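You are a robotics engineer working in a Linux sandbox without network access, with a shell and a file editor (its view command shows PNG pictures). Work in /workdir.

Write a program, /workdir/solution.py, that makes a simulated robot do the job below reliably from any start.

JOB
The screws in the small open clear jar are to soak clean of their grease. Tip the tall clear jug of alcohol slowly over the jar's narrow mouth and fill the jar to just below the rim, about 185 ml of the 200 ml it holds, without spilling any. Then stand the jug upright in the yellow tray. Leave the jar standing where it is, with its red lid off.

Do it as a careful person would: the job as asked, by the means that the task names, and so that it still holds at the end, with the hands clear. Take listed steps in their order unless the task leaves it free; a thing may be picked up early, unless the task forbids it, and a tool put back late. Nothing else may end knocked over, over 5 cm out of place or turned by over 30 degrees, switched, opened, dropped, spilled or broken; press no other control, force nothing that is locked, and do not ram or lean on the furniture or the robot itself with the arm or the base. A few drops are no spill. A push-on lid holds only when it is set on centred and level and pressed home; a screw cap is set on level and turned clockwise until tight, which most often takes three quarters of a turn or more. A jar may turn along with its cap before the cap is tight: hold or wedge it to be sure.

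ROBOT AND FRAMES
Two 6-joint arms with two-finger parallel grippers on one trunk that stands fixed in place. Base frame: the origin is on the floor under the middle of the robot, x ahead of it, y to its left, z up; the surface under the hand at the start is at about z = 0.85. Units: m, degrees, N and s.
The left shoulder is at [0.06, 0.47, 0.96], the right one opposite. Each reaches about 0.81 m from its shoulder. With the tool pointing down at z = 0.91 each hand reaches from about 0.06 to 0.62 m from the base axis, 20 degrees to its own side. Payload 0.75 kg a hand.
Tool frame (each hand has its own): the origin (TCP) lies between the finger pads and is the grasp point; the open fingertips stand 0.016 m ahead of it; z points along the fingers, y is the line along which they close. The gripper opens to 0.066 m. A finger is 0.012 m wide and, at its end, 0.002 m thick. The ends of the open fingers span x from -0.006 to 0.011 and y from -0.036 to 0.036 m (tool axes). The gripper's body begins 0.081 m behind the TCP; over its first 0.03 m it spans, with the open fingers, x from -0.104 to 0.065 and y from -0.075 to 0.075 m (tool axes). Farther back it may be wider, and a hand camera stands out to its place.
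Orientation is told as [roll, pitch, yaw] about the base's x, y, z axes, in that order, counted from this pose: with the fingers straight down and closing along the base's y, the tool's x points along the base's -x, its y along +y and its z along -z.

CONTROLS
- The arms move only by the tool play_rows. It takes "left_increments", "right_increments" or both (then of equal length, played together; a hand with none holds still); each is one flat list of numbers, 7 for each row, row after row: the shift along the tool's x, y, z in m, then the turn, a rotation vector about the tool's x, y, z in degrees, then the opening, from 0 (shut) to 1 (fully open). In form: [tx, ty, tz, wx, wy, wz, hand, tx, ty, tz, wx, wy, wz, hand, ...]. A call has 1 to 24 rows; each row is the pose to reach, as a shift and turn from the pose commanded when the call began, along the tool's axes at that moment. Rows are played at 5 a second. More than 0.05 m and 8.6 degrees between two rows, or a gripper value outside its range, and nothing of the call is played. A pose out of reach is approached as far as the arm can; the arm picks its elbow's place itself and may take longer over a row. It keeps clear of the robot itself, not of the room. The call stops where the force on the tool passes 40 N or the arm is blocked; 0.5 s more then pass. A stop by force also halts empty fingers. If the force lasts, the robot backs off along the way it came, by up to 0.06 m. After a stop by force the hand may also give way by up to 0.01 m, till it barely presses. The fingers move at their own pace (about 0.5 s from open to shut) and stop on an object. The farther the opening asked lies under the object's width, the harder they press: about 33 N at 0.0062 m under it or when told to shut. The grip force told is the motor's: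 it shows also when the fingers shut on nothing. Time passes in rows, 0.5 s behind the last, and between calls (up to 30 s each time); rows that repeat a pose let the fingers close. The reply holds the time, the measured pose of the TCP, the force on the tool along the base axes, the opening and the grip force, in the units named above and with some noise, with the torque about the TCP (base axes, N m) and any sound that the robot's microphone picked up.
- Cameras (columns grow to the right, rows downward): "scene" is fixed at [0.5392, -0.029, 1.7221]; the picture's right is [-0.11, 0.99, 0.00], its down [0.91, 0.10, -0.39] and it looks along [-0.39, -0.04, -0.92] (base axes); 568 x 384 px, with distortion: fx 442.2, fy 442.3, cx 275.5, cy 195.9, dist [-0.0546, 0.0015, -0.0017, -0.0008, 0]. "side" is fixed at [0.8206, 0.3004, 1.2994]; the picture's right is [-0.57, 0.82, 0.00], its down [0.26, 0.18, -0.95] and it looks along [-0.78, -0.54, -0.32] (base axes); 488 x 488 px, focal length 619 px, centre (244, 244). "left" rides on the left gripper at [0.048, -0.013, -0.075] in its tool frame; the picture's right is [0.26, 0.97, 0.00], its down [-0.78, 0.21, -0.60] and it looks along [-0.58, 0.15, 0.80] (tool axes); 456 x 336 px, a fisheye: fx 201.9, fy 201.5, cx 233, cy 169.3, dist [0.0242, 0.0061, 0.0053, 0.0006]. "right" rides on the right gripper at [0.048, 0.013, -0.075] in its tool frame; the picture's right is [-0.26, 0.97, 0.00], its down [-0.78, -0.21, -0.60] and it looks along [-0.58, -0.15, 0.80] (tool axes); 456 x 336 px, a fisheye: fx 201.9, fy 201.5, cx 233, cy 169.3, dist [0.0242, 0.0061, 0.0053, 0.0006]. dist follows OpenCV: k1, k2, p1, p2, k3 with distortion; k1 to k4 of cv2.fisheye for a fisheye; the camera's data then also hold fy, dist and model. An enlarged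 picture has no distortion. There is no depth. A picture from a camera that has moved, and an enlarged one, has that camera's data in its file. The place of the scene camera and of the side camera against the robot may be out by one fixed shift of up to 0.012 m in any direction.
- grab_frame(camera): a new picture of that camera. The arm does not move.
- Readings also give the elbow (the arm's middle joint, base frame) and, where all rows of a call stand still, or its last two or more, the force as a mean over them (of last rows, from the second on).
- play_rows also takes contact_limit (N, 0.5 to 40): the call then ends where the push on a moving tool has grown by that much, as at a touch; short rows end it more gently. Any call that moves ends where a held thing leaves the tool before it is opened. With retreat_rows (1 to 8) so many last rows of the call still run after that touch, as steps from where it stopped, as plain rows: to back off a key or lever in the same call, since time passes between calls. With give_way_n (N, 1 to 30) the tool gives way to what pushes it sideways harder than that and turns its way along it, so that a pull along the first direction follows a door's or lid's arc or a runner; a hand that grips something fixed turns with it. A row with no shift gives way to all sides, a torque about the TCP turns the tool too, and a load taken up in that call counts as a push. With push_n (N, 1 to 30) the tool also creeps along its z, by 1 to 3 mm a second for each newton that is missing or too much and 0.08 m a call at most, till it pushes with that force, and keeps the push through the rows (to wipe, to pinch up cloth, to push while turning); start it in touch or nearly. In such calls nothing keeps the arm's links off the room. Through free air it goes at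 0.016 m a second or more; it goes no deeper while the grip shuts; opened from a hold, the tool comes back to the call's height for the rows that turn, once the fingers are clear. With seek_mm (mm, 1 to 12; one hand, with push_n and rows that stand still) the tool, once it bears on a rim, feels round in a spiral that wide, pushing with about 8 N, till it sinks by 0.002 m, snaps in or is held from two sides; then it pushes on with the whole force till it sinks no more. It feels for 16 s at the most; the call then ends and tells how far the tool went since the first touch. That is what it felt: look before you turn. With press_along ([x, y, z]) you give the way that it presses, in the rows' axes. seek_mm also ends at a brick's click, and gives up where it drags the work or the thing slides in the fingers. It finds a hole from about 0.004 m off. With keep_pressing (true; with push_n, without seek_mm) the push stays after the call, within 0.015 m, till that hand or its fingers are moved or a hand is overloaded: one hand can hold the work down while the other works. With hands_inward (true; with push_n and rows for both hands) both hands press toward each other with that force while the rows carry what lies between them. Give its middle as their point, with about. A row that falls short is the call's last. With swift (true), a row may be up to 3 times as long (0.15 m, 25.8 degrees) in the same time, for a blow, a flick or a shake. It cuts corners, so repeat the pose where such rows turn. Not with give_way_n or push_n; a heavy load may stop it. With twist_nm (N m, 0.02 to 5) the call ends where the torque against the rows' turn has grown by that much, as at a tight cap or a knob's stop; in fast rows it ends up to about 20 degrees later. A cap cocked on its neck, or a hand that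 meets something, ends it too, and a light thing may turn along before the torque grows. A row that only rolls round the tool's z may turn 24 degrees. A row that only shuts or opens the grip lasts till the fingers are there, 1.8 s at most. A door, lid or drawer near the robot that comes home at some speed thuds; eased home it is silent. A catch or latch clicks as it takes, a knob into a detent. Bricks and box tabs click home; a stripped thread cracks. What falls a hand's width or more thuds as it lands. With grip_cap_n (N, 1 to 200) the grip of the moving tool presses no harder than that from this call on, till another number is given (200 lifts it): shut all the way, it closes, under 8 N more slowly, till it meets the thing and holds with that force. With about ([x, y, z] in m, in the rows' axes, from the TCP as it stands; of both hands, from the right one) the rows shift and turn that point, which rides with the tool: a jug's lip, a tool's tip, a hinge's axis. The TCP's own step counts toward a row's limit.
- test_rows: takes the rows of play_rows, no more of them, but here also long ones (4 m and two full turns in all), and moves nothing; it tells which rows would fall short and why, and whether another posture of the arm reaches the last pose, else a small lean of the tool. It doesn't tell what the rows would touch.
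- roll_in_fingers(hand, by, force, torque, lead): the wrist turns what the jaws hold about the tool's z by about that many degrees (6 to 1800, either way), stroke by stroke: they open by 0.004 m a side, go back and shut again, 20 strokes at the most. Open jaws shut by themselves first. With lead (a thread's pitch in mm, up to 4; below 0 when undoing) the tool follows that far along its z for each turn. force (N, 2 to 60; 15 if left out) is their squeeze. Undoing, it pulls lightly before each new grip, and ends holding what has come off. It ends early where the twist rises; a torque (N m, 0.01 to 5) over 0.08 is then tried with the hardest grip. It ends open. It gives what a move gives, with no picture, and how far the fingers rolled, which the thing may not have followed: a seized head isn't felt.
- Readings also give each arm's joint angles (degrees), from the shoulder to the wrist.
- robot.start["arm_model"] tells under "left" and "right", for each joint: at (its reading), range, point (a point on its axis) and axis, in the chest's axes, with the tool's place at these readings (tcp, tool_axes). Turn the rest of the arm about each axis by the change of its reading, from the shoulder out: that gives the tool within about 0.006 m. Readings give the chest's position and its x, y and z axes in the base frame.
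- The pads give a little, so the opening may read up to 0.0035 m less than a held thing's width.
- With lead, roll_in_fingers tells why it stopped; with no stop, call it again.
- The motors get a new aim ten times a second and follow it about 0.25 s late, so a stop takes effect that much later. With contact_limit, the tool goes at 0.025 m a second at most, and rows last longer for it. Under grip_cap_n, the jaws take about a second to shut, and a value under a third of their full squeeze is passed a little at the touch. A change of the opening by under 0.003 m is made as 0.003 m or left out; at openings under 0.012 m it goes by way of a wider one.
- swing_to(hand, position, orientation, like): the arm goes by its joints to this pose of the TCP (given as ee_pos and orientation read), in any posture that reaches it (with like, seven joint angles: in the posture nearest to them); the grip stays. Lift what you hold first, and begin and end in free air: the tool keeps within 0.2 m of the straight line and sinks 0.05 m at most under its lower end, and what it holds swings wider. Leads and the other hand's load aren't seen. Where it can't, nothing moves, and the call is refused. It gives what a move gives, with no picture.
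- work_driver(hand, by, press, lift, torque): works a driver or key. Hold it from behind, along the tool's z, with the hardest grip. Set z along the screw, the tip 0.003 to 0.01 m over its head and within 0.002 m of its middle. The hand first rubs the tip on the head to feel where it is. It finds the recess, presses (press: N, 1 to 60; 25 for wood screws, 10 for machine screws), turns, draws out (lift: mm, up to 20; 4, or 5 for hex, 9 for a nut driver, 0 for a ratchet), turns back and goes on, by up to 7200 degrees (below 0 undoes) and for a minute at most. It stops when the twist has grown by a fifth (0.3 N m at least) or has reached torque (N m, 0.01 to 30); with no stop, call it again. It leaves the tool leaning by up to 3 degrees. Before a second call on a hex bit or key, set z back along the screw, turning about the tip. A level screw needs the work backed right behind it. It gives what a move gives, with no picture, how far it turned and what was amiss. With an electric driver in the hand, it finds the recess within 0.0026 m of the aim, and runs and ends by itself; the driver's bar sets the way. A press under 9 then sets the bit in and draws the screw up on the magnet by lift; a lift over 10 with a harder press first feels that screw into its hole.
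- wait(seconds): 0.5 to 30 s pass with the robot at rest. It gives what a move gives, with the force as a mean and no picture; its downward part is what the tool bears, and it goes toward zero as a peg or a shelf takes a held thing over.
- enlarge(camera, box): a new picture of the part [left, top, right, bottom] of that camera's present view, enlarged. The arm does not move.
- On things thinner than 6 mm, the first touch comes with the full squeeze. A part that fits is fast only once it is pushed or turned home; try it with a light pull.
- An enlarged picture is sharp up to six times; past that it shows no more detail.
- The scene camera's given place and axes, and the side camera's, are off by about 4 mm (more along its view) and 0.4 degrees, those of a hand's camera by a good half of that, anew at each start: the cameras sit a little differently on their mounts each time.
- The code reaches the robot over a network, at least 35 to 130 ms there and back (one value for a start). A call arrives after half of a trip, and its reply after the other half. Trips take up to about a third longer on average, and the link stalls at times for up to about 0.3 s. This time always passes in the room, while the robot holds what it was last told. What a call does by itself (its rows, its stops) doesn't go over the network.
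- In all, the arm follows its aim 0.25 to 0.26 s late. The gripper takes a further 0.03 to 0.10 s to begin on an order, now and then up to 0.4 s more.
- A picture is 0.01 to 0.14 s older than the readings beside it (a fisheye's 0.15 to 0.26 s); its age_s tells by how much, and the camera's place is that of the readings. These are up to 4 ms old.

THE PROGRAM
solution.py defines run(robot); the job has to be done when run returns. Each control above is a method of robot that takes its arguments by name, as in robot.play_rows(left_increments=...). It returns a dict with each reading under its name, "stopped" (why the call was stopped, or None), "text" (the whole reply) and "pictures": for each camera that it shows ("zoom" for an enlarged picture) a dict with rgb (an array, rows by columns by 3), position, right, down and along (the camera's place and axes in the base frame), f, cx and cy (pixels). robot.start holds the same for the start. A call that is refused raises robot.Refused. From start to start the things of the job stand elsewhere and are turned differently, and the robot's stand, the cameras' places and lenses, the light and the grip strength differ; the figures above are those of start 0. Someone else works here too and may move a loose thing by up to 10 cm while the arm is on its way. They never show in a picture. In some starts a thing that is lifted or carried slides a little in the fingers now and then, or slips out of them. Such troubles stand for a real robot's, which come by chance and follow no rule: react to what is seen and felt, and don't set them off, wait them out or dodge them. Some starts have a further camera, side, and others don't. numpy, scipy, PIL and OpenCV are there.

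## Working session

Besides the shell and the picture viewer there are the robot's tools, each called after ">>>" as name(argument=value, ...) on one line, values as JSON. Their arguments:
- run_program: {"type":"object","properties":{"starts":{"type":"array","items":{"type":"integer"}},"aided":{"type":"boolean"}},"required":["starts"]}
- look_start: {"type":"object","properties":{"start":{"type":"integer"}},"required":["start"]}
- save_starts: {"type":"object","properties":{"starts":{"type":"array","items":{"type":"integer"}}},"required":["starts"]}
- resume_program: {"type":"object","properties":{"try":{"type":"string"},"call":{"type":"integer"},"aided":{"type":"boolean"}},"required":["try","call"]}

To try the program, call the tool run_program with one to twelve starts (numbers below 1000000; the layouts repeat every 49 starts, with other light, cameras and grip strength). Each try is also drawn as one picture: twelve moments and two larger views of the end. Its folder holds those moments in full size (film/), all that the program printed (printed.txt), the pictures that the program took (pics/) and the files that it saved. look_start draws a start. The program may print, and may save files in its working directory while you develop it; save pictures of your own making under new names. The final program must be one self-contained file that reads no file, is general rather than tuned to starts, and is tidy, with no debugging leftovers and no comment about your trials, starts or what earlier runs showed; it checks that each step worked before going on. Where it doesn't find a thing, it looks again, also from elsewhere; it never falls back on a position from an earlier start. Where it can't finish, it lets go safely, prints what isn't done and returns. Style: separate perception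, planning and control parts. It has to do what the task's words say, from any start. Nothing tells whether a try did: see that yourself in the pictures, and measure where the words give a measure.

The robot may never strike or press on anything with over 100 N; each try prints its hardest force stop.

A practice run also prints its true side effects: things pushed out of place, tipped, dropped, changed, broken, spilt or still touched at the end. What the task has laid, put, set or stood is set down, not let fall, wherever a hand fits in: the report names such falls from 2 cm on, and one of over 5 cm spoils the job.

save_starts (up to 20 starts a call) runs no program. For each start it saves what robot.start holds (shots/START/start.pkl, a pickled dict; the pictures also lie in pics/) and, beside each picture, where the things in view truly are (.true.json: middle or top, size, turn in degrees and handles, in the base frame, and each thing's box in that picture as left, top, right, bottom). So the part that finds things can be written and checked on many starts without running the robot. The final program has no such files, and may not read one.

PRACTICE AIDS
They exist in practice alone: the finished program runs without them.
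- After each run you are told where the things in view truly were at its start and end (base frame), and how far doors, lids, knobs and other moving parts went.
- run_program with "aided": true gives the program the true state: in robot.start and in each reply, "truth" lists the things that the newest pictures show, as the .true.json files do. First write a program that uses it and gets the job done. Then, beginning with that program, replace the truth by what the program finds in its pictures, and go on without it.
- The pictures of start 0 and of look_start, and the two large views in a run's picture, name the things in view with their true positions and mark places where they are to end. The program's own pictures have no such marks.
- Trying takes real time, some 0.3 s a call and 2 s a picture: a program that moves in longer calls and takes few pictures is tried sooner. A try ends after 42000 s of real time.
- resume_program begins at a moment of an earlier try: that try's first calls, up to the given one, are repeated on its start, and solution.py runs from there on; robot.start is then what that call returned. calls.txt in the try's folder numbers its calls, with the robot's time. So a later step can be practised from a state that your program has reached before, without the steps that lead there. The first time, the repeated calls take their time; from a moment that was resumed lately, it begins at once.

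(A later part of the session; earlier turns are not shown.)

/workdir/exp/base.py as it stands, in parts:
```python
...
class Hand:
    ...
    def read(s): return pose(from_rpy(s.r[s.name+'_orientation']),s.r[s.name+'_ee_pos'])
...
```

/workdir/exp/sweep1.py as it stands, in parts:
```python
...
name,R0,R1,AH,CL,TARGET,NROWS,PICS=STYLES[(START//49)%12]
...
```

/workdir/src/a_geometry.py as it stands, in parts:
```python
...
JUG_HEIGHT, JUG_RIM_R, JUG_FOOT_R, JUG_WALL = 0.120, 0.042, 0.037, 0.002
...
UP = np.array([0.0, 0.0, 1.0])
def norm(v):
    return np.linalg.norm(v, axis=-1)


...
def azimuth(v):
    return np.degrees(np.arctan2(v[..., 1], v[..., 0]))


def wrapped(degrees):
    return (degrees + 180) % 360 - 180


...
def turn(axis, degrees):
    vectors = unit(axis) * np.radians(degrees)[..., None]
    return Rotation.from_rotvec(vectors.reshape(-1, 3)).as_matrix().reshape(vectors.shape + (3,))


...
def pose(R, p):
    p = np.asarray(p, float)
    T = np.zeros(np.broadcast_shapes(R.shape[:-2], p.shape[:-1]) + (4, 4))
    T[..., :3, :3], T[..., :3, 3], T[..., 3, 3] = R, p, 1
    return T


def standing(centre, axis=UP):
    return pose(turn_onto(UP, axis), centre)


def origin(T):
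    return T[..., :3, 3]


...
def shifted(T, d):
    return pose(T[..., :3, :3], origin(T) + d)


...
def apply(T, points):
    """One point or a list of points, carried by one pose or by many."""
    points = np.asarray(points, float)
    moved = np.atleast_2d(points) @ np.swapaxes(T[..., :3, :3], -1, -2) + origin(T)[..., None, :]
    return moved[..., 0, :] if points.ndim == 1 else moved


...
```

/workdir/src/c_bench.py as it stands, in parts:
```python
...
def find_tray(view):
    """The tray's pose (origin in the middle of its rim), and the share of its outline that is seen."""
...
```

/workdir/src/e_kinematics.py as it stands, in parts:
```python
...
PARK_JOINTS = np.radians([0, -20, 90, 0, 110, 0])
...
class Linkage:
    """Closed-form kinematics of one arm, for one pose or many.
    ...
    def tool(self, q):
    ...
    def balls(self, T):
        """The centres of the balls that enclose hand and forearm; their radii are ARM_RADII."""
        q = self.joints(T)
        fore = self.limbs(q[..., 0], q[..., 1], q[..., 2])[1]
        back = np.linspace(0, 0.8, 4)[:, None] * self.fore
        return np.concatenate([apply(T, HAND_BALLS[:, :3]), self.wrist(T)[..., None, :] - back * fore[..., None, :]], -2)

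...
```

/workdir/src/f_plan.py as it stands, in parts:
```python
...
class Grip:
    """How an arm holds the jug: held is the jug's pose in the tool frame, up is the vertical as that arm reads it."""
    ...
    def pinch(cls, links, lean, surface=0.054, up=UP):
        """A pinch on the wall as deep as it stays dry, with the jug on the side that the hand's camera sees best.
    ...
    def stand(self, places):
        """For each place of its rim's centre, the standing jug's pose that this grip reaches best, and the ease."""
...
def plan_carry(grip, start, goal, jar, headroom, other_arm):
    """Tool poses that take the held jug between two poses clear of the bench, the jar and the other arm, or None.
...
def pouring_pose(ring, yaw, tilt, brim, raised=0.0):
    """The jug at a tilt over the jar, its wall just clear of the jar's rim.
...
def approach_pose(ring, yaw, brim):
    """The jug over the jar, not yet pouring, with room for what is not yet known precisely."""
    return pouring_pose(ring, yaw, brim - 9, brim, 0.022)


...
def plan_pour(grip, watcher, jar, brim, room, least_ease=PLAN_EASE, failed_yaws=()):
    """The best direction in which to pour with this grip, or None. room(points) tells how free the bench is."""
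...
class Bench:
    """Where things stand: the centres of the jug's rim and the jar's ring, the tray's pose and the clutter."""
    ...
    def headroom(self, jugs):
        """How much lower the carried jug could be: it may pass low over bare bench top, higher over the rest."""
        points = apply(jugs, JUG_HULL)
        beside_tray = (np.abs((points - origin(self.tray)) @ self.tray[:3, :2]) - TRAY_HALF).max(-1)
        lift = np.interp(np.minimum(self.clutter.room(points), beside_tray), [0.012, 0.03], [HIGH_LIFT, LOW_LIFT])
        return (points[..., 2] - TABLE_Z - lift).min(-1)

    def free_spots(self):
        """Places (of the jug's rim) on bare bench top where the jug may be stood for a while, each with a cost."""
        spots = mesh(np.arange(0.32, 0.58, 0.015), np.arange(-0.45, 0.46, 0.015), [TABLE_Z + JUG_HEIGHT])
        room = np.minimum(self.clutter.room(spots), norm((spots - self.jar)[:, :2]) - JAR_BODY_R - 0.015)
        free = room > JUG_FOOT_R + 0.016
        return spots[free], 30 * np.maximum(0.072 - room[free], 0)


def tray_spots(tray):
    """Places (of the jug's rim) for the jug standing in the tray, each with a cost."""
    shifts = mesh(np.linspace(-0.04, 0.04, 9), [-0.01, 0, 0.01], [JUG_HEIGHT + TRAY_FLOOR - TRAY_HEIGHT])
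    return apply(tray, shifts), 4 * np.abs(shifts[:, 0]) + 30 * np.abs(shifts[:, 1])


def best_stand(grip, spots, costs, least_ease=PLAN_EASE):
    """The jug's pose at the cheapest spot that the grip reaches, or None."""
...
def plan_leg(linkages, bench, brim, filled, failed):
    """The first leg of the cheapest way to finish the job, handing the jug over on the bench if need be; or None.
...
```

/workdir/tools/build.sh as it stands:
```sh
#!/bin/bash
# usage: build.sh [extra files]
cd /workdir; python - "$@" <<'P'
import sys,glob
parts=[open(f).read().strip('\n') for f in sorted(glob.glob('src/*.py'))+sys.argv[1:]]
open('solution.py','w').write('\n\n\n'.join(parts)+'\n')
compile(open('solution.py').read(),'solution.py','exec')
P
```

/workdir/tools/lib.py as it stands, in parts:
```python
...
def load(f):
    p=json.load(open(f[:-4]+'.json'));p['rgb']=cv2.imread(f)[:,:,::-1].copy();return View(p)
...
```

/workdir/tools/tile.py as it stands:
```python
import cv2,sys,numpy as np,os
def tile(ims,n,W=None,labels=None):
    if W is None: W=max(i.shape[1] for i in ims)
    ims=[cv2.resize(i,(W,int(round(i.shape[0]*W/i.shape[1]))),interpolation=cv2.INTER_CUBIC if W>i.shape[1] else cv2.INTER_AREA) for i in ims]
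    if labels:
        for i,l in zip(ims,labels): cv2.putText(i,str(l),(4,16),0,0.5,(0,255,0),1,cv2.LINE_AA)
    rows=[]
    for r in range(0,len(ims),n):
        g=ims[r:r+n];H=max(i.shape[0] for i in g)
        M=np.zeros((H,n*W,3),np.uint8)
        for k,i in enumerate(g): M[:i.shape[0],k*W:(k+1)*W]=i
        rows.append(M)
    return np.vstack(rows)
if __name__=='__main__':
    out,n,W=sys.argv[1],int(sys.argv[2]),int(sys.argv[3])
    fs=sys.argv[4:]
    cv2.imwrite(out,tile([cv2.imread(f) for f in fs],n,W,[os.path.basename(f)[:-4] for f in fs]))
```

```bash
cd /workdir; cat src/j_*.py src/k_*.py; cat exp/dev2.py; cat my/t9.py tools/runs.py tools/lib.py
```

```text
# ================================================================ control: the pour

WANTED_ML, ENOUGH_ML, FIRST_PORTION_ML = 184.0, 176.0, 120.0
LEVEL_FOUND = 0.1


class Filling:
    """How much the jar holds so far, and whether a camera has confirmed that."""

    def __init__(self):
        self.ml, self.seen = 0.0, True

    def done(self):
        return self.ml >= ENOUGH_ML


class Pour:
    """Tips the jug over the jar while the other hand's camera watches.

    ring is the jar's ring in the pouring arm's frame, seen_ring the same in the watching arm's frame.
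    """

    def __init__(self, carrier, filling):
        self.carrier, self.filling = carrier, filling
        self.arm, self.watcher = carrier.arm, carrier.other
        self.plan = self.wide = self.ring = self.seen_ring = None
        self.failed_yaws = []

    def brim(self):
        return tilt_holding(self.carrier.volume)

    def look_for_jar(self):
        """Takes the jar's new place if the scene camera shows it elsewhere."""
        robot, bench = self.arm.robot, self.carrier.bench
        scene = take_picture(robot, "scene")
        jar = find_jar(scene, lambda point, reach: enlarge(robot, "scene", scene, point, reach))
        if jar is not None and norm(jar - bench.jar) > 0.005:
            bench.jar = jar

    def take_places(self):
        """Brings the jug to its waiting place and the other hand to where it sees the jar."""
        carrier, bench = self.carrier, self.carrier.bench
        jar = bench.jar + carrier.offset
        carrier.grip.up = carrier.up_at(carrier.grip.tool(self.plan.stage))
        carrier.carry(self.plan.stage)
        self.watcher.swing(self.plan.watch)
        self.wide = self.watcher.look()
        ring, share = fit_ring(self.closer(bench.jar, 0.085), standing(bench.jar), 0.04, 0.03, 0.1)
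        if share > 0.4:
            ring, share = fit_ring(self.closer(origin(ring), 0.05), ring, 0.004, 0.015, 0.1)
        if share < JAR_FOUND:
            raise Setback("the jar is not where it stood")
        self.ring, self.seen_ring = standing(jar, carrier.grip.up), facing(ring, self.plan.stage)

    def closer(self, point, reach):
        return enlarge(self.arm.robot, self.watcher.name, self.wide, point, reach)

    def sight_from_side(self, reach):
        """The lip's state in the watching camera, and the way along its line of sight per unit of sideways offset."""
        jug = self.carrier.jug()
        zoom = self.closer(apply(self.seen_ring, [-0.025, 0, 0.025]), 0.085)
        ring, share = fit_ring(zoom, self.seen_ring)
        if share < 0.35 or norm(origin(ring) - origin(self.seen_ring)) > 0.008:
            raise Setback("the jar has moved")
        guess = self.seen_ring @ inverse(facing(self.ring, jug)) @ jug
        fitted, quality = fit_jug(zoom, guess, 0.004 + reach, 0.0, 0.03 if reach else 0.01)
        seen, expected = lip_state(self.seen_ring, fitted), lip_state(self.ring, jug)
        sight = np.append(apply(inverse(self.seen_ring), zoom.position), 0)
        sight /= sight[1]
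        change = seen - expected - (seen - expected)[1] * sight
        if (quality < 0.3 or norm(change[:3]) > 0.006 + reach or abs(change[3]) > 2.5 + 300 * reach or
                abs(seen[1] - expected[1]) > 0.015 + reach):
            return None
        if reach:
            self.seen_ring = facing(self.seen_ring, fitted)
        return seen, sight

    def offset_from_hand(self, view, seen, sight):
        """The lip's sideways offset at which the pouring hand's camera shows the far part of the ring."""
        offsets = np.arange(-0.025, 0.025, 0.0005)
        ring = ring_for(seen - seen[1] * sight, self.carrier.jug(), axis_of(self.ring))
        points, tangents = ring_curve(ring)
        scale = view.pixels_per_metre(origin(ring))
        scores = placed_scores(view, points - offsets[:, None, None] * (ring[:3, :3] @ sight[:3]), tangents,
                               ring_evidence(view, scale, 0.001 * scale))
        return offsets[scores.argmax()] if scores.max() > 0.14 else None

    def offset_from_above(self, seen):
        """The lip's sideways offset in the scene camera, against where that last saw the jar."""
        bench, jug = self.carrier.bench, self.carrier.jug()
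        ring = facing(standing(bench.jar), jug)
        guess = ring @ inverse(ring_for(seen, jug, axis_of(self.ring))) @ jug
        zoom = enlarge(self.arm.robot, "scene", bench.overview, origin(guess) - 0.05 * axis_of(guess), 0.09)
        fitted, quality = fit_jug(zoom, guess, 0.01, 0.0, 0.04)
        lip = zoom.at_height(lip_of(fitted, UP), bench.jar[2] + seen[2])
        ahead, beside, _ = apply(inverse(facing(ring, fitted)), lip)
        return beside if quality > 0.2 and abs(ahead - seen[0]) < 0.007 else None

    def measure(self, reach=0.0):
        """Updates the ring's pose from the cameras; tells whether they show it and agree.

        With a reach, the ring is searched that far off, and three cameras vote on the sideways offset.
        """
        view = self.carrier.check_hold()
        jug, found, agreed = self.carrier.jug(), self.sight_from_side(reach), False
        if found:
            (seen, sight), expected = found, lip_state(self.ring, jug)
            beside, agreed = expected[1], True
            if reach:
                votes = [seen[1], self.offset_from_hand(view, seen, sight), self.offset_from_above(seen)]
                votes = np.array([vote for vote in votes if vote is not None])
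                beside = np.median(votes)
                agreed = (np.abs(votes - beside) < 0.005).sum() > 1
            change = seen + (beside - seen[1]) * sight - expected
            trust = [1, 1, 1, 0.7] if reach > 0.01 else [0.8, 0.6, 0.8, 0.5 if reach else 0.2]
            self.ring = ring_for(expected + trust * change, jug, axis_of(self.ring))
        return agreed

    def line_up(self):
        """Brings the lip down over the mouth at a tilt just short of pouring."""
        yaw, brim = self.plan.yaw, self.brim()
        self.carrier.carry(approach_pose(self.ring, yaw, brim))
        agreed = self.measure(0.02) or self.measure(0.02)
        for tilt, raised in ((brim - 5, 0.008), (brim - 2, 0.0)):
            if agreed:
                self.arm.move(self.carrier.grip.tool(pouring_pose(self.ring, yaw, tilt, brim, raised)), 0.02, 4.0)
                agreed = self.measure(0.004) or self.measure(0.004)
        if not agreed:
            raise Setback("the cameras do not agree that the lip is over the jar")

    def read_level(self, doubt):
        views = []
        for _ in range(4):
            views.append(self.closer(apply(self.seen_ring, -0.015 * UP), 0.055))
            time.sleep(0.08)
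        ml, clearness = jar_content(views, self.seen_ring, self.filling.ml, doubt)
        self.filling.seen = clearness > LEVEL_FOUND
        if self.filling.seen:
            self.filling.ml = ml

    def portion(self, wanted):
        """Pours in one steady move that ends with the flow cut off, and then reads the level."""
        carrier = self.carrier
        start = angle_between(axis_of(self.ring), axis_of(carrier.jug()))
        jugs, amount = plan_portion(self.ring, self.plan.yaw, carrier.volume, start, wanted)
        tools = carrier.grip.tool(jugs)
        if self.arm.links.ease(tools).min() < -2:
            raise Setback("the pour is out of reach")
        self.filling.ml, self.filling.seen = self.filling.ml + amount, False
        carrier.volume -= amount
        try:
            self.arm.follow(tools)
        except Setback:
            if carrier.holding():
                self.stop_flow()
            raise
        self.read_level(12.0)

    def stop_flow(self):
        """Tips the jug back about its lip from wherever it is, rising so that its wall stays clear of the jar."""
        up, jug = axis_of(self.ring), self.carrier.jug()
        lip, back = lip_of(jug, up), turn(np.cross(axis_of(jug), up), CUT_OFF_TILT * CUT_OFF)
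        self.arm.follow(pose(back, lip - back @ lip + np.outer(0.01 * CUT_OFF, up)) @ self.arm.pose)

    def fill(self):
        """Pours the greater part, then what the level shows to be missing."""
        for _ in range(4):
            goal = FIRST_PORTION_ML if self.filling.ml < FIRST_PORTION_ML - 40 else WANTED_ML
            self.portion(goal - self.filling.ml)
            if self.filling.done():
                return
            if not (self.measure() or self.measure(0.008)):
                raise Setback("the lip is no longer seen over the jar")
        raise Setback("the level in the jar does not rise")

    def withdraw(self):
        """Raises the jug off the jar and sends the watching hand away."""
        if self.carrier.holding() and self.ring is not None:
            self.carrier.track()
            self.carrier.carry(self.plan.stage, checked=False)
        self.watcher.park()

    def run(self):
        """Fills the jar; where the cameras fail to guide the lip, it tries from another direction."""
        carrier, bench = self.carrier, self.carrier.bench
        while not self.filling.done():
            self.look_for_jar()
            self.ring = None
            self.plan = plan_pour(carrier.grip, self.watcher.links, bench.jar + carrier.offset, self.brim(),
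                                  bench.clutter.room, 4.0, self.failed_yaws)
            if self.plan is None:
                raise Setback("the jar is out of reach")
            try:
                self.take_places()
                self.line_up()
                self.fill()
            except Setback as setback:
                self.failed_yaws.append(self.plan.yaw)
                if isinstance(setback, Slip) or not carrier.holding() or len(self.failed_yaws) > 2:
                    raise
                print("Pouring from another direction, because", setback)
            finally:
                self.withdraw()
# ================================================================ control: the job

MOST_LEGS, MOST_SETBACKS = 14, 7


class Job:
    def __init__(self, robot):
        self.robot = robot
        self.arms = {name: Arm(robot, name) for name in ("left", "right")}
        self.filling, self.in_tray = Filling(), False
        self.brim, self.hints, self.failed, self.carrier = tilt_holding(270.0), [], [], None

    def done(self):
        return self.filling.done() and self.in_tray

    def step(self):
        """Looks over the bench and, unless the job is done, takes the jug one leg further."""
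        arms = list(self.arms.values())
        bench = survey(self.robot, arms, self.hints)
        self.in_tray = bench.in_tray(bench.jug, -0.008)
        if self.done():
            return
        leg = plan_leg([arm.links for arm in arms], bench, self.brim, self.filling.done(), self.failed)
        if leg is None:
            raise Setback("no hand reaches far enough")
        other = next(arm for arm in arms if arm.name != leg.name)
        self.carrier, self.in_tray = Carrier(self.arms[leg.name], other, bench), False
        try:
            self.travel(leg, self.carrier)
        except Setback as setback:
            if not isinstance(setback, Slip):
                self.failed.append((leg.name, leg.lean))
            raise

    def travel(self, leg, carrier):
        carrier.pick_up(leg.lean)
        self.brim = tilt_holding(carrier.volume)
        if leg.pours:
            Pour(carrier, self.filling).run()
        self.hints = [carrier.set_down(carrier.to_tray() if leg.to_tray else carrier.to_spot(leg.spot_costs))]

    def free_hands(self):
        """Stands a jug that is still held on the bench and draws the fingers out; tells whether that worked."""
        carrier = self.carrier
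        for _ in range(3):
            try:
                if carrier and carrier.holding():
                    carrier.other.park()
                    carrier.track()
                    carrier.rise()
                    self.hints = [carrier.set_down(carrier.to_spot(checked=False))]
                elif carrier and carrier.round_wall:
                    self.hints = [origin(carrier.jug()) * [1, 1, 0] + (TABLE_Z + JUG_HEIGHT) * UP]
                    carrier.let_go()
                for arm in self.arms.values():
                    arm.park()
                return True
            except Setback as setback:
                print("The hands are not yet free, because", setback)
        return False

    def report(self):
        amount = f"about {self.filling.ml:.0f} ml" + ("" if self.filling.seen else " (reckoned, not seen)")
        if self.done():
            print(f"Done: the jar holds {amount} and the jug stands in the tray.")
        if not self.filling.done():
            print(f"Not done: the jar is not full, it holds {amount}.")
        if not self.in_tray:
            print("Not done: the jug is not seen standing in the tray.")


def run(robot):
    job, setbacks = Job(robot), 0
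    for _ in range(MOST_LEGS):
        try:
            job.step()
        except Setback as setback:
            print("A step failed, because", setback)
            setbacks += 1
            if not job.free_hands() or setbacks == MOST_SETBACKS:
                break
        if job.done():
            break
    else:
        job.free_hands()
    job.report()


# ---- dev instrumentation
import time as _time, pickle as _pickle, os as _os, traceback as _tb
np.set_printoptions(precision=4,suppress=True,linewidth=200)
try: START=int(_os.getcwd().split('start')[-1])
except Exception: START=-1
_log=open('log.txt','w');_T=[0.0,0]
def log(*a):
    print('%5.1f #%d'%tuple(_T),*a,file=_log);_log.flush()
def mm(v): return np.round(np.asarray(v)*1000,1)
def st(s): return '[%5.1f %5.1f %5.1f %5.1f]'%(s[0]*1e3,s[1]*1e3,s[2]*1e3-15.5,s[3])
class Logged:
    def __init__(s,robot): s._r=robot;s.start=robot.start;s.Refused=robot.Refused;s.t0=_time.time();s.last=robot.start
    def __getattr__(s,k):
        def call(**kw):
            r=getattr(s._r,k)(**kw);_T[1]+=1;s.last=r
            if r.get('t'): _T[0]=r['t']
            return r
        return call
def thing(r,name):
    for t in r.get('truth',[]):
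        if t['name']==name: return t
def wrap(owner,name,after):
    f=owner[name] if isinstance(owner,dict) else getattr(owner,name)
    def g(*a,**k):
        t=_time.process_time()
        try: r=f(*a,**k)
        except Setback as e:
            log(name,'SETBACK',e);raise
        x=after(r,*a)
        if x is not None: log(name,x,'(%.2fs)'%(_time.process_time()-t))
        return r
    if isinstance(owner,dict): owner[name]=g
    else: setattr(owner,name,g)
G=globals();SAVE=[]
def keep(kind,**k):
    SAVE.append(dict(kind=kind,t=_T[0],n=_T[1],**k));_pickle.dump(SAVE,open('save.pkl','wb'))
def _wet(b,robot):
    for dx in (-0.07,0.07): enlarge(robot,'scene',b.overview,b.jar*[1,1,0]+[dx,0,0.85],0.085);keep('wet',jar=b.jar)
    return ''
wrap(G,'survey',lambda b,*a:_wet(b,a[0])+f'jug {mm(b.jug)} jar {mm(b.jar)} tray {mm(origin(b.tray))}')
wrap(G,'plan_leg',lambda l,*a:l and f'{l.name} lean {l.lean} pours {l.pours} tray {l.to_tray} cost {l.cost:.1f}')
wrap(G,'fit_jug',lambda r,v,g,*a:(keep('fit_jug',guess=g,fit=r[0],q=r[1]),None if v.fisheye is False and v.width!=v.height and v.dist is not None or (len(a)>2 and a[2]==0.02 and a[1]==0) else f'{mm(origin(r[0])-origin(g))} lean {angle_between(axis_of(r[0]),axis_of(g)):.1f} q {r[1]:.2f}')[1])
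wrap(G,'jug_surface',lambda r,*a:f'{mm(r[0])} V {jug_volume(r[0]):.0f} score {r[1]:.2f}')
wrap(G,'search_held_jug',lambda r,v,g,*a:f'{mm(origin(r[0])-origin(g))} q {r[1]:.2f}')
wrap(G,'find_tray',lambda r,v,*a:f'{mm(origin(r[0]))} share {r[1]:.2f} ')
wrap(Carrier,'track',lambda r,c:(keep('track',jug=c.jug(),tool=c.arm.pose),f'centre {mm(origin(c.grip.held))} axis {np.round(axis_of(c.grip.held),3)} depth {mm(c.grip.depth())} q {c.quality:.2f} gap {c.arm.gap} tilt {angle_between(axis_of(c.jug()),c.grip.up):.1f} '+str((thing(c.arm.robot.last,"alcohol jug") or {}).get("tilt","")))[1])
wrap(Carrier,'reach_for',lambda r,c,*a:f'offset {mm(c.offset)} up {c.grip.up} V {c.volume:.0f}')
wrap(Carrier,'set_down',lambda r,c,j:f'at {mm(r)} vs plan {mm(r+c.offset-origin(j))}')
wrap(Carrier,'let_go',lambda r,c:'')
wrap(Arm,'follow',lambda r,a,p,*k:f'{a.name} n {len(p)} err {mm(origin(a.pose)-origin(p[-1]))} {separation(a.pose,p[-1])[1]:.1f} ease {a.links.ease(np.array(p)).min():.0f} z {a.pose[2,3]:.4f}')
wrap(Pour,'take_places',lambda r,p:f'yaw {p.plan.yaw} brim {p.brim:.1f} seen {mm(origin(p.seen_ring)-p.carrier.bench.jar)} {axis_of(p.seen_ring)} eye {wrapped(azimuth(p.wide.position-origin(p.seen_ring))-p.plan.yaw):.0f} {norm(p.wide.position-origin(p.seen_ring)):.2f}')
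def _m(r,p,*a):
    e,w,q,rs,fitted=p.watched;jug=p.carrier.jug();s=lip_state(p.ring,jug);robot=p.arm.robot
    keep('measure',ring=p.seen_ring,state=s,watched=w,total=p.total_ml,brim=p.brim,fitted=fitted,jug=jug,myring=p.ring,truth=thing(robot.last,'alcohol jug'),scene=bool(a and a[0] and hasattr(p,'above')))
    sl=np.radians(90-s[3])-JUG_TAPER;c=(s[2]-RING_TO_MOUTH-(JAR_NECK_R+s[0])*np.tan(sl))*np.cos(sl)
    extra=''
    if hasattr(p,'above'):
        extra=' votes '+' '.join('-' if v is None else '%.1f'%(v*1e3) for v in p.votes)+' (sc a %.1f q %.2f)'%(p.above[0]*1e3,p.above[2]);del p.above
    return f'{int(r)} exp {st(e)} obs {st(w)} {q:.2f} -> {st(s)} gap {c*1e3:.1f} true {(thing(robot.last,"alcohol jug") or {}).get("tilt")}'+extra
wrap(Pour,'measure',_m)
wrap(G,'newly_yellow',lambda r,*a:'%.5f'%r)
_play=Arm.play
def _p(a,c):
    q0=a.links.joints(a.pose);c0=a.links.joints(a.command);_play(a,c)
    SAVE.append(dict(kind='play',t=_T[0],n=_T[1],name=a.name,q0=q0,c0=c0,c=a.links.joints(np.array(c)),q=a.links.joints(a.pose),gap=a.gap,read=a.robot.last[a.name+'_joint angles'],force=a.robot.last[a.name+'_contact_force']))
Arm.play=_p
_run=run
def run(robot):
    robot=Logged(robot)
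    try: _run(robot)
    except Exception:
        log(_tb.format_exc());print(_tb.format_exc()[-600:])
    keep('end');log('end real %.0f'%(_time.time()-robot.t0))
exec(open('tools/lib.py').read())
class Fake:
    """clutter from the truth"""
    def __init__(s,T):
        s.B=[(np.array(t['centre']),np.array(t['size'][:2])/2,t['yaw']) for t in T if t['name'] not in('alcohol jug','screw jar') and 0.85<t['centre'][2]<0.9]
    def room(s,p):
        d=np.minimum(p[...,0]-0.22,1.0)
        for c,h,y in s.B:
            q=np.abs((p-c)@turn(UP,y))[...,:2]-h;d=np.minimum(d,norm(np.maximum(q,0)))
        return d
def bench_of(s):
    T={}
    for g in glob.glob(f'shots/{s}/pics/*.true.json'):
        for t in json.load(open(g))['things']:
            if 'centre' in t and 'size' in t and 'yaw' in t: T[(t['name'],tuple(t['centre']))]=t
    L=list(T.values());N={t['name']:t for t in L}
    jug=np.array(N['alcohol jug']['centre'])+[0,0,.06];jar=np.array(N['screw jar']['centre']);jar[2]=.917;tr=N['kitting tray']
    return Bench(jug,jar,pose(turn(UP,tr['yaw']),np.array(tr['centre'])+[0,0,.015]),Fake(L),None)
start=pickle.load(open('shots/0/start.pkl','rb'));LK={n:Linkage(start,n) for n in('left','right')}
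if __name__=='__main__':
  for s in map(int,sys.argv[1:]):
    b=bench_of(s);filled=False;out=[];t0=time.time()
    for k in range(4):
        leg=plan_leg(list(LK.values()),b,52,filled)
        if leg is None: out.append('NONE');break
        g=Grip.pinch(LK[leg.name],leg.lean);o=LK['left' if leg.name=='right' else 'right'];park=o.balls(o.tool(PARK_JOINTS))
        J,e=g.stand(b.jug);J=shifted(J[0],LIFT*UP);txt=f'{leg.name[0].upper()}{leg.lean} c{leg.cost:.1f}'
        if leg.pours:
            P=plan_pour(g,o,b.jar,52,b.clutter.room);filled=True
            eye=apply(P.watch,o.camera)-b.jar
            w1=plan_carry(g,J,P.stage,b.jar,park);A=approach_pose(standing(b.jar),P.yaw,52)
            w2=plan_carry(g,P.stage,A,b.jar,o.balls(P.watch),False)
            w3=plan_carry(g,pouring_pose(standing(b.jar),P.yaw,60,52,0.015),P.stage,b.jar,o.balls(P.watch),False)
            txt+=f' pour c{P.cost:.1f} yaw-w {wrapped(P.yaw-azimuth(b.jar-g.links.shoulder)):.0f} eye {wrapped(azimuth(eye)-P.yaw):.0f}/{norm(eye):.2f} '+''.join('-' if w is not None else 'X' for w in(w1,w2,w3));J=P.stage
        G=best_stand(g,*tray_spots(b.tray)) if leg.to_tray else best_stand(g,b.free_spots()[0],leg.spot_costs)
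        w=plan_carry(g,J,shifted(G,LIFT*UP),b.jar,park)
        txt+=(' tray' if leg.to_tray else ' spot %.2f,%.2f r%.3f'%(*origin(G)[:2],b.clutter.room(origin(G))))+('' if w is not None else ' X')
        out.append(txt);b.jug=origin(G)
        if leg.to_tray: break
    print(s,' | '.join(out),'t %.1f'%(time.time()-t0))
exec(open('/workdir/tools/lib.py').read())
def entries(run):
    """saved entries; e['pic'](k) gives the file of the k-th last picture before it"""
    S=pickle.load(open(f'/workdir/runs/{run}/save.pkl','rb'))
    calls=[l.split() for l in open(f'/workdir/runs/{run}/calls.txt').read().splitlines()]
    nums=[int(c[0]) for c in calls if c[-1] in('grab_frame','enlarge')]
    files=[f for f in sorted(glob.glob(f'/workdir/runs/{run}/pics/*.png')) if not os.path.basename(f).startswith('000')]
    for e in S: e['files']=[f for n,f in zip(nums,files) if n<=e['n']][::-1]
    return S
import glob,json,sys,pickle,time,os
sys.path.insert(0,'/workdir/tools')
from tile import tile
exec(''.join(open(f).read() for f in sorted(glob.glob('/workdir/src/*.py'))))
np.set_printoptions(precision=4,suppress=True,linewidth=170)
def load(f):
    p=json.load(open(f[:-4]+'.json'));p['rgb']=cv2.imread(f)[:,:,::-1].copy();return View(p)
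def draw(v,sets,k=2,box=None,gain=1.0,rad=4):
    im=cv2.resize(np.clip(v.rgb[:,:,::-1]*gain,0,255).astype(np.uint8),None,fx=k,fy=k,interpolation=cv2.INTER_CUBIC)
    cols=[(0,255,0),(255,255,0),(0,255,255),(255,0,255),(255,128,0),(0,128,255)]
    for i,X in enumerate(sets):
        for a,b in (v.project(X) if np.shape(X)[-1]==3 else np.array(X)).reshape(-1,2):
            if abs(a)<5000 and abs(b)<5000: cv2.circle(im,(int(round((a*k-.5)*4)),int(round((b*k-.5)*4))),rad,cols[i%6],-1,cv2.LINE_AA,2)
    if box: im=im[int(box[1]*k):int(box[3]*k),int(box[0]*k):int(box[2]*k)]
    return np.ascontiguousarray(im)
def tool_of(v,name):
    sg=1 if name=='left' else -1
    C=np.array([[0.26*sg,0.97,0],[-0.78,0.21*sg,-0.6],[-0.58,0.15*sg,0.8]]);U,_,V=np.linalg.svd(C);C=U@V
    R=v.axes.T@C;return pose(R,v.position-R@[0.048,-0.013*sg,-0.075])
```

```bash
cd /workdir; cat > my/t9.py <<'E'
exec(open('tools/lib.py').read())
class Fake:
    """clutter from the truth"""
    def __init__(s,T):
        s.B=[(np.array(t['centre']),np.array(t['size'][:2])/2,t['yaw']) for t in T if t['name'] not in('alcohol jug','screw jar') and 0.85<t['centre'][2]<0.9]
    def room(s,p):
        d=np.minimum(p[...,0]-0.22,1.0)
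        for c,h,y in s.B:
            q=np.abs((p-c)@turn(UP,y))[...,:2]-h;d=np.minimum(d,norm(np.maximum(q,0)))
        return d
def bench_of(s):
    T={}
    for g in glob.glob(f'shots/{s}/pics/*.true.json'):
        for t in json.load(open(g))['things']:
            if 'centre' in t and 'size' in t and 'yaw' in t: T[(t['name'],tuple(t['centre']))]=t
    L=list(T.values());N={t['name']:t for t in L}
    jug=np.array(N['alcohol jug']['centre'])+[0,0,.06];jar=np.array(N['screw jar']['centre']);jar[2]=.917;tr=N['kitting tray']
    return Bench(jug,jar,pose(turn(UP,tr['yaw']),np.array(tr['centre'])+[0,0,.015]),Fake(L),None)
start=pickle.load(open('shots/0/start.pkl','rb'));LK={n:Linkage(start,n) for n in('left','right')}
def desc(g,w):
    if w is None: return 'X'
    j=w@g.held;f=apply(j,-JUG_HEIGHT*UP)
    return '[%d %d]'%(norm(np.diff(f,axis=0)).sum()*100,(f[:,2].max()-.85)*100)
if __name__=='__main__':
  for s in map(int,sys.argv[1:]):
    b=bench_of(s);filled=False;out=[];t0=time.time()
    hov=lambda j: shifted(j,-b.headroom(j)*UP)
    for k in range(4):
        leg=plan_leg(list(LK.values()),b,52,filled,[])
        if leg is None: out.append('NONE');break
        g=Grip.pinch(LK[leg.name],leg.lean);o=LK['left' if leg.name=='right' else 'right'];park=o.balls(o.tool(PARK_JOINTS))
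        J,e=g.stand(b.jug);J=hov(J[0]);txt=f'{leg.name[0].upper()}{leg.lean} c{leg.cost:.1f}'
        if leg.pours:
            P=plan_pour(g,o,b.jar,52,b.clutter.room);filled=True
            eye=apply(P.watch,o.camera)-b.jar
            w1=plan_carry(g,J,P.stage,b.jar,b.headroom,park);A=approach_pose(standing(b.jar),P.yaw,52)
            w2=plan_carry(g,P.stage,A,b.jar,b.headroom,o.balls(P.watch))
            w3=plan_carry(g,pouring_pose(standing(b.jar),P.yaw,68,70,0.004),P.stage,b.jar,b.headroom,o.balls(P.watch))
            txt+=f' pour c{P.cost:.1f} eye {wrapped(azimuth(eye)-P.yaw):.0f}/{norm(eye):.2f} '+''.join(desc(g,w) for w in(w1,w2,w3));J=P.stage
        G=best_stand(g,*tray_spots(b.tray)) if leg.to_tray else best_stand(g,b.free_spots()[0],leg.spot_costs)
        w=plan_carry(g,J,hov(G),b.jar,b.headroom,park)
        txt+=(' tray' if leg.to_tray else ' spot %.2f,%.2f r%.3f'%(*origin(G)[:2],b.clutter.room(origin(G))))+desc(g,w)
        out.append(txt);b.jug=origin(G)
        if leg.to_tray: break
    print(s,' | '.join(out),'t %.1f'%(time.time()-t0))
E
tools/build.sh; (python my/t9.py $(seq 0 2 38) > /tmp/a.txt 2>&1 & python my/t9.py $(seq 1 2 37) > /tmp/b.txt 2>&1; wait); cat /tmp/a.txt /tmp/b.txt | sort -n
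```

```text
0 R20 c0.8 pour c0.0 eye 100/0.23 [34 12][5 12][3 12] tray[23 12] t 2.9
1 R38 c5.3 pour c1.8 eye 130/0.27 [30 12][6 12][5 12] tray[9 12] t 2.7
2 R30 c2.2 pour c0.4 eye 115/0.23 [37 12][5 12][3 12] tray[22 12] t 2.8
3 R10 c2.8 spot 0.41,0.00 r0.068[18 2] | L10 c1.2 pour c0.8 eye 115/0.31 [10 12][6 12][5 12] tray[17 12] t 4.3
4 R0 c0.8 pour c0.8 eye -100/0.35 [30 12][7 12][6 12] tray[17 12] t 3.2
5 L0 c0.4 pour c0.4 eye 100/0.27 [11 12][5 12][3 12] tray[25 12] t 2.8
6 R0 c0.5 pour c0.5 eye -100/0.31 [31 12][5 12][5 12] tray[27 12] t 3.0
7 L30 c3.3 spot 0.32,0.36 r0.082[41 6] | L0 c1.2 pour c1.2 eye 85/0.27 [32 12][10 12][10 12] tray[20 12] t 4.0
8 R20 c2.2 spot 0.41,0.02 r0.065[9 2] | L0 c0.4 pour c0.4 eye 100/0.27 [16 12][5 12][3 12] tray[23 12] t 4.6
9 R10 c0.7 pour c0.4 eye 115/0.27 [37 12][5 12][3 12] tray[28 12] t 3.0
10 R20 c2.3 spot 0.41,0.02 r0.065[20 2] | L0 c0.5 pour c0.5 eye 100/0.31 [12 12][7 12][7 12] tray[17 12] t 4.7
11 R0 c3.7 spot 0.43,-0.06 r0.080[2 2] | L30 c2.4 pour c0.6 eye -115/0.23 [12 12][4 12][3 12] tray[12 12] t 4.1
12 R0 c1.9 spot 0.32,-0.04 r0.066[3 2] | L0 c0.4 pour c0.4 eye 100/0.27 [25 12][4 12][3 12] tray[20 12] t 4.7
13 R20 c1.1 pour c0.3 eye 115/0.23 [29 12][5 12][3 12] tray[27 12] t 2.8
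14 R10 c3.4 spot 0.43,-0.01 r0.066[27 2] | L20 c1.7 pour c0.9 eye -130/0.27 [11 12][4 12][3 12] tray[12 12] t 4.4
15 R10 c1.6 pour c1.3 eye -100/0.31 [39 12][10 12][10 12] tray[19 12] t 2.8
16 R30 c2.2 pour c0.4 eye 115/0.23 [26 12][5 12][3 12] tray[9 12] t 2.9
17 L30 c2.5 spot 0.32,0.24 r0.085[35 7] | L0 c0.5 pour c0.5 eye 100/0.31 [25 12][6 12][6 12] tray[11 12] t 4.7
18 R10 c0.5 pour c0.2 eye 100/0.27 [39 12][4 12][3 12] tray[23 12] t 2.8
19 R0 c0.6 pour c0.6 eye -100/0.31 [39 13][7 12][7 12] tray[25 12] t 2.9
20 R20 c1.0 pour c0.2 eye 100/0.23 [33 12][5 12][4 12] tray[21 12] t 3.0
21 R30 c3.5 pour c1.7 eye -130/0.31 [29 12][7 12][6 12] tray[10 12] t 2.6
22 R0 c3.8 spot 0.32,0.03 r0.071[38 6] | L30 c2.5 pour c0.3 eye -115/0.23 [11 12][4 12][3 12] tray[15 12] t 4.4
23 R0 c2.6 spot 0.41,-0.03 r0.065[19 2] | L20 c1.1 pour c0.2 eye -100/0.23 [16 12][5 12][3 12] tray[15 12] t 4.4
24 R20 c3.1 spot 0.32,0.06 r0.073[23 5] | L20 c1.5 pour c0.6 eye -115/0.23 [13 12][5 12][4 12] tray[12 12] t 4.2
25 R30 c2.7 pour c0.9 eye 115/0.23 [27 12][6 12][5 12] tray[12 12] t 2.8
26 R0 c0.5 pour c0.5 eye -100/0.31 [27 12][7 12][6 12] tray[20 12] t 3.1
27 R30 c3.2 pour c1.4 eye -115/0.39 [39 12][7 12][6 12] tray[22 12] t 2.8
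28 R20 c3.9 spot 0.44,0.00 r0.058[18 3] | L20 c1.8 pour c1.0 eye 115/0.27 [10 12][4 12][3 12] tray[18 12] t 4.2
29 R30 c2.4 pour c0.6 eye 115/0.23 [30 12][5 12][4 12] tray[22 12] t 2.8
30 R30 c2.7 pour c0.9 eye 115/0.23 [35 12][8 12][7 12] tray[23 12] t 2.4
31 R0 c0.6 pour c0.6 eye -100/0.31 [30 12][7 12][7 12] tray[22 12] t 2.9
32 R0 c4.2 spot 0.43,-0.06 r0.063[3 2] | L30 c2.6 pour c0.8 eye -115/0.23 [13 12][4 12][3 12] tray[11 12] t 4.2
33 R20 c0.9 pour c0.1 eye 100/0.23 [41 12][5 12][4 12] tray[26 12] t 2.7
34 R20 c2.6 spot 0.41,0.02 r0.062[21 3] | L0 c0.6 pour c0.6 eye 115/0.27 [12 12][5 12][3 12] tray[14 12] t 4.3
35 R10 c3.0 spot 0.41,0.00 r0.065[11 2] | L10 c1.3 pour c1.0 eye 115/0.35 [11 12][4 12][3 12] tray[14 12] t 4.5
36 R20 c2.2 spot 0.41,0.02 r0.066[9 2] | L0 c0.4 pour c0.4 eye 100/0.27 [15 12][4 12][3 12] tray[24 12] t 4.5
37 R0 c3.2 spot 0.41,-0.03 r0.065[7 2] | L20 c1.7 pour c0.9 eye -130/0.27 [11 12][5 12][3 12] tray[13 12] t 3.9
38 R38 c3.4 spot 0.46,0.06 r0.062[25 2] | L0 c0.4 pour c0.4 eye 100/0.27 [13 12][6 12][5 12] tray[22 12] t 4.6
```

```bash
cd /workdir; cat > my/t13.py <<'E'
exec(open('tools/lib.py').read())
for s in range(39):
    out=[]
    for cam in('scene','side'):
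        f=f'shots/{s}/pics/000_{cam}.png'
        if not os.path.exists(f): continue
        v=load(f);T=[t for t in json.load(open(f[:-4]+'.true.json'))['things'] if t['name']=='kitting tray']
        t0=time.time();tray,share=find_tray(v)
        if T: out.append(f"{cam} {share:.2f} d {np.round((origin(tray)-T[0]['centre'])[:2]*1000)} yaw {(azimuth(tray[:3,0])-T[0]['yaw']+90)%180-90:.0f} t {time.time()-t0:.1f}")
        else: out.append(f'{cam} {share:.2f} not in view')
    print(s,' | '.join(out))
for r in sorted(glob.glob('runs/009*')+glob.glob('runs/010*')):
    fs=sorted(glob.glob(r+'/pics/*_scene.png'))
    o=[]
    for f in (fs[1],fs[-1]):
        tray,share=find_tray(load(f));o.append(f'{share:.2f} {np.round(origin(tray)[:2]*1000)} {azimuth(tray[:3,0]):.0f}')
    print(r,o)
E
python my/t13.py
```

```text
0 scene 0.96 d [-2.  1.] yaw -1 t 0.4 | side 0.46 d [  3. -11.] yaw -4 t 0.4
1 scene 0.50 d [ 1. -0.] yaw -0 t 0.4 | side 0.45 d [5. 5.] yaw -2 t 0.3
2 scene 1.00 d [0. 4.] yaw -0 t 0.4 | side 1.00 d [-5. 12.] yaw 0 t 0.4
3 scene 0.74 d [ 7. -6.] yaw 0 t 0.4 | side 0.47 d [12. -4.] yaw 0 t 0.3
4 scene 1.00 d [  3. -12.] yaw -0 t 0.4 | side 0.46 d [  9. -19.] yaw -0 t 0.4
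5 scene 1.00 d [-8. -7.] yaw 1 t 0.4 | side 1.00 d [ -1. -10.] yaw -0 t 0.4
6 scene 1.00 d [-13.  14.] yaw -1 t 0.4 | side 0.72 d [-15.  12.] yaw 0 t 0.4
7 scene 0.96 d [-8.  2.] yaw 0 t 0.4 | side 0.75 d [-13. -15.] yaw -1 t 0.4
8 scene 0.80 d [-4.  4.] yaw -1 t 0.4 | side 0.75 d [-6. 27.] yaw -2 t 0.4
9 scene 1.00 d [-1. -7.] yaw -0 t 0.4 | side 0.35 d [ 19. -37.] yaw 85 t 0.5
10 scene 0.60 d [  8. -11.] yaw 1 t 0.5 | side 0.96 d [-5.  6.] yaw 1 t 0.4
11 scene 1.00 d [-12.  10.] yaw -1 t 0.4 | side 0.86 d [ 9. 21.] yaw -2 t 0.4
12 scene 0.97 d [ 7. 12.] yaw 0 t 0.5 | side 0.75 d [ 9. -1.] yaw 0 t 0.4
13 scene 1.00 d [4. 5.] yaw -1 t 0.4 | side 0.72 d [-15.  14.] yaw -1 t 0.4
14 scene 1.00 d [ 2. -5.] yaw -1 t 0.4 | side 1.00 d [19.  9.] yaw -1 t 0.4
15 scene 1.00 d [-1.  7.] yaw -1 t 0.4 | side 1.00 d [ 5. 18.] yaw 1 t 0.4
16 scene 1.00 d [-3. -7.] yaw -1 t 0.4 | side 0.72 d [-2.  8.] yaw 2 t 0.4
17 scene 0.86 d [-3. -2.] yaw -1 t 0.4 | side 0.56 d [-21.  11.] yaw 3 t 0.4
18 scene 1.00 d [-17.  12.] yaw 0 t 0.4 | side 1.00 d [-4.  7.] yaw 0 t 0.5
19 scene 1.00 d [3. 6.] yaw 0 t 0.6 | side 0.31 d [ 2. 14.] yaw -2 t 0.6
20 scene 1.00 d [ 2. -8.] yaw 0 t 0.5 | side 0.72 d [11. -3.] yaw 3 t 0.4
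21 scene 1.00 d [19. 12.] yaw -1 t 0.4 | side 0.68 d [-3.  6.] yaw 1 t 0.4
22 scene 0.99 d [ 9. -6.] yaw 0 t 0.4 | side 0.74 d [-4. -7.] yaw -0 t 0.4
23 scene 0.76 d [-4. 14.] yaw 1 t 0.4 | side 0.97 d [-12.  40.] yaw 1 t 0.4
24 scene 0.71 d [13.  4.] yaw -1 t 0.4 | side 1.00 d [ -6. -13.] yaw 0 t 0.4
25 scene 0.99 d [0. 3.] yaw -1 t 0.4 | side 0.97 d [-2. 17.] yaw -1 t 0.4
26 scene 1.00 d [ 3. -2.] yaw 0 t 0.5 | side 0.61 d [-7. 27.] yaw 0 t 0.4
27 scene 1.00 d [-10.   2.] yaw 1 t 0.5 | side 0.53 d [-18.  -7.] yaw 1 t 0.5
28 scene 0.62 d [-2.  8.] yaw 0 t 0.4 | side 0.40 d [32.  8.] yaw 2 t 0.4
29 scene 0.99 d [11.  6.] yaw 1 t 0.4 | side 0.35 d [ 7. -9.] yaw -1 t 0.4
30 scene 1.00 d [-6. 12.] yaw -1 t 0.5 | side 0.40 d [  7. -16.] yaw 87 t 0.4
31 scene 1.00 d [-10.  10.] yaw 0 t 0.4 | side 0.68 d [-15.  12.] yaw -1 t 0.4
32 scene 0.62 d [-10.  -1.] yaw 0 t 0.4 | side 0.74 d [-20.  15.] yaw 0 t 0.4
33 scene 1.00 d [  1. -10.] yaw -0 t 0.4 | side 0.97 d [3. 5.] yaw 1 t 0.4
34 scene 0.59 d [-8. 11.] yaw 2 t 0.4 | side 0.75 d [-12.  -1.] yaw 0 t 0.4
35 scene 0.89 d [-8.  2.] yaw 0 t 0.5 | side 0.75 d [2. 3.] yaw -0 t 0.4
36 scene 0.88 d [ -2. -11.] yaw 1 t 0.5 | side 0.97 d [-11.   7.] yaw 1 t 0.4
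37 scene 0.82 d [10.  1.] yaw 0 t 0.6 | side 0.74 d [ 8. -4.] yaw 0 t 0.5
38 scene 0.81 d [-4. 10.] yaw 1 t 0.5 | side 0.71 d [-25.  -1.] yaw 1 t 0.4
runs/009_start0 ['0.94 [ 273. -118.] 89', '0.80 [ 273. -117.] 89']
runs/009_start12 ['0.97 [302. 134.] 88', '0.95 [302. 134.] 88']
runs/009_start2 ['1.00 [ 326. -130.] 90', '1.00 [ 326. -130.] 90']
runs/009_start20 ['1.00 [ 277. -134.] 90', '0.94 [ 277. -133.] 91']
runs/009_start25 ['1.00 [275.  14.] 89', '0.99 [275.  14.] 90']
runs/009_start3 ['0.96 [ 288. -115.] 95', '0.93 [ 287. -115.] 95']
runs/009_start4 ['1.00 [ 277. -130.] 90', '1.00 [ 277. -130.] 90']
runs/009_start9 ['1.00 [ 286. -270.] 83', '1.00 [ 286. -270.] 83']
runs/010_start102 ['1.00 [ 271. -121.] 91', '1.00 [ 271. -121.] 91']
runs/010_start151 ['1.00 [ 272. -109.] 90', '1.00 [ 272. -109.] 90']
runs/010_start200 ['1.00 [ 272. -130.] 89', '1.00 [ 272. -130.] 90']
runs/010_start249 ['1.00 [ 268. -126.] 90', '1.00 [ 268. -126.] 90']
runs/010_start298 ['1.00 [ 268. -110.] 90', '1.00 [ 268. -110.] 90']
runs/010_start347 ['1.00 [ 272. -130.] 90', '0.97 [ 272. -130.] 90']
runs/010_start396 ['1.00 [ 276. -121.] 91', '0.94 [ 277. -121.] 90']
runs/010_start4 ['1.00 [ 277. -130.] 90', '0.97 [ 277. -130.] 90']
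runs/010_start445 ['1.00 [ 283. -119.] 90', '0.94 [ 282. -119.] 90']
runs/010_start494 ['1.00 [ 271. -102.] 90', '1.00 [ 271. -102.] 90']
runs/010_start53 ['1.00 [ 280. -108.] 91', '1.00 [ 280. -108.] 91']
runs/010_start543 ['1.00 [ 276. -121.] 90', '1.00 [ 275. -121.] 90']
```

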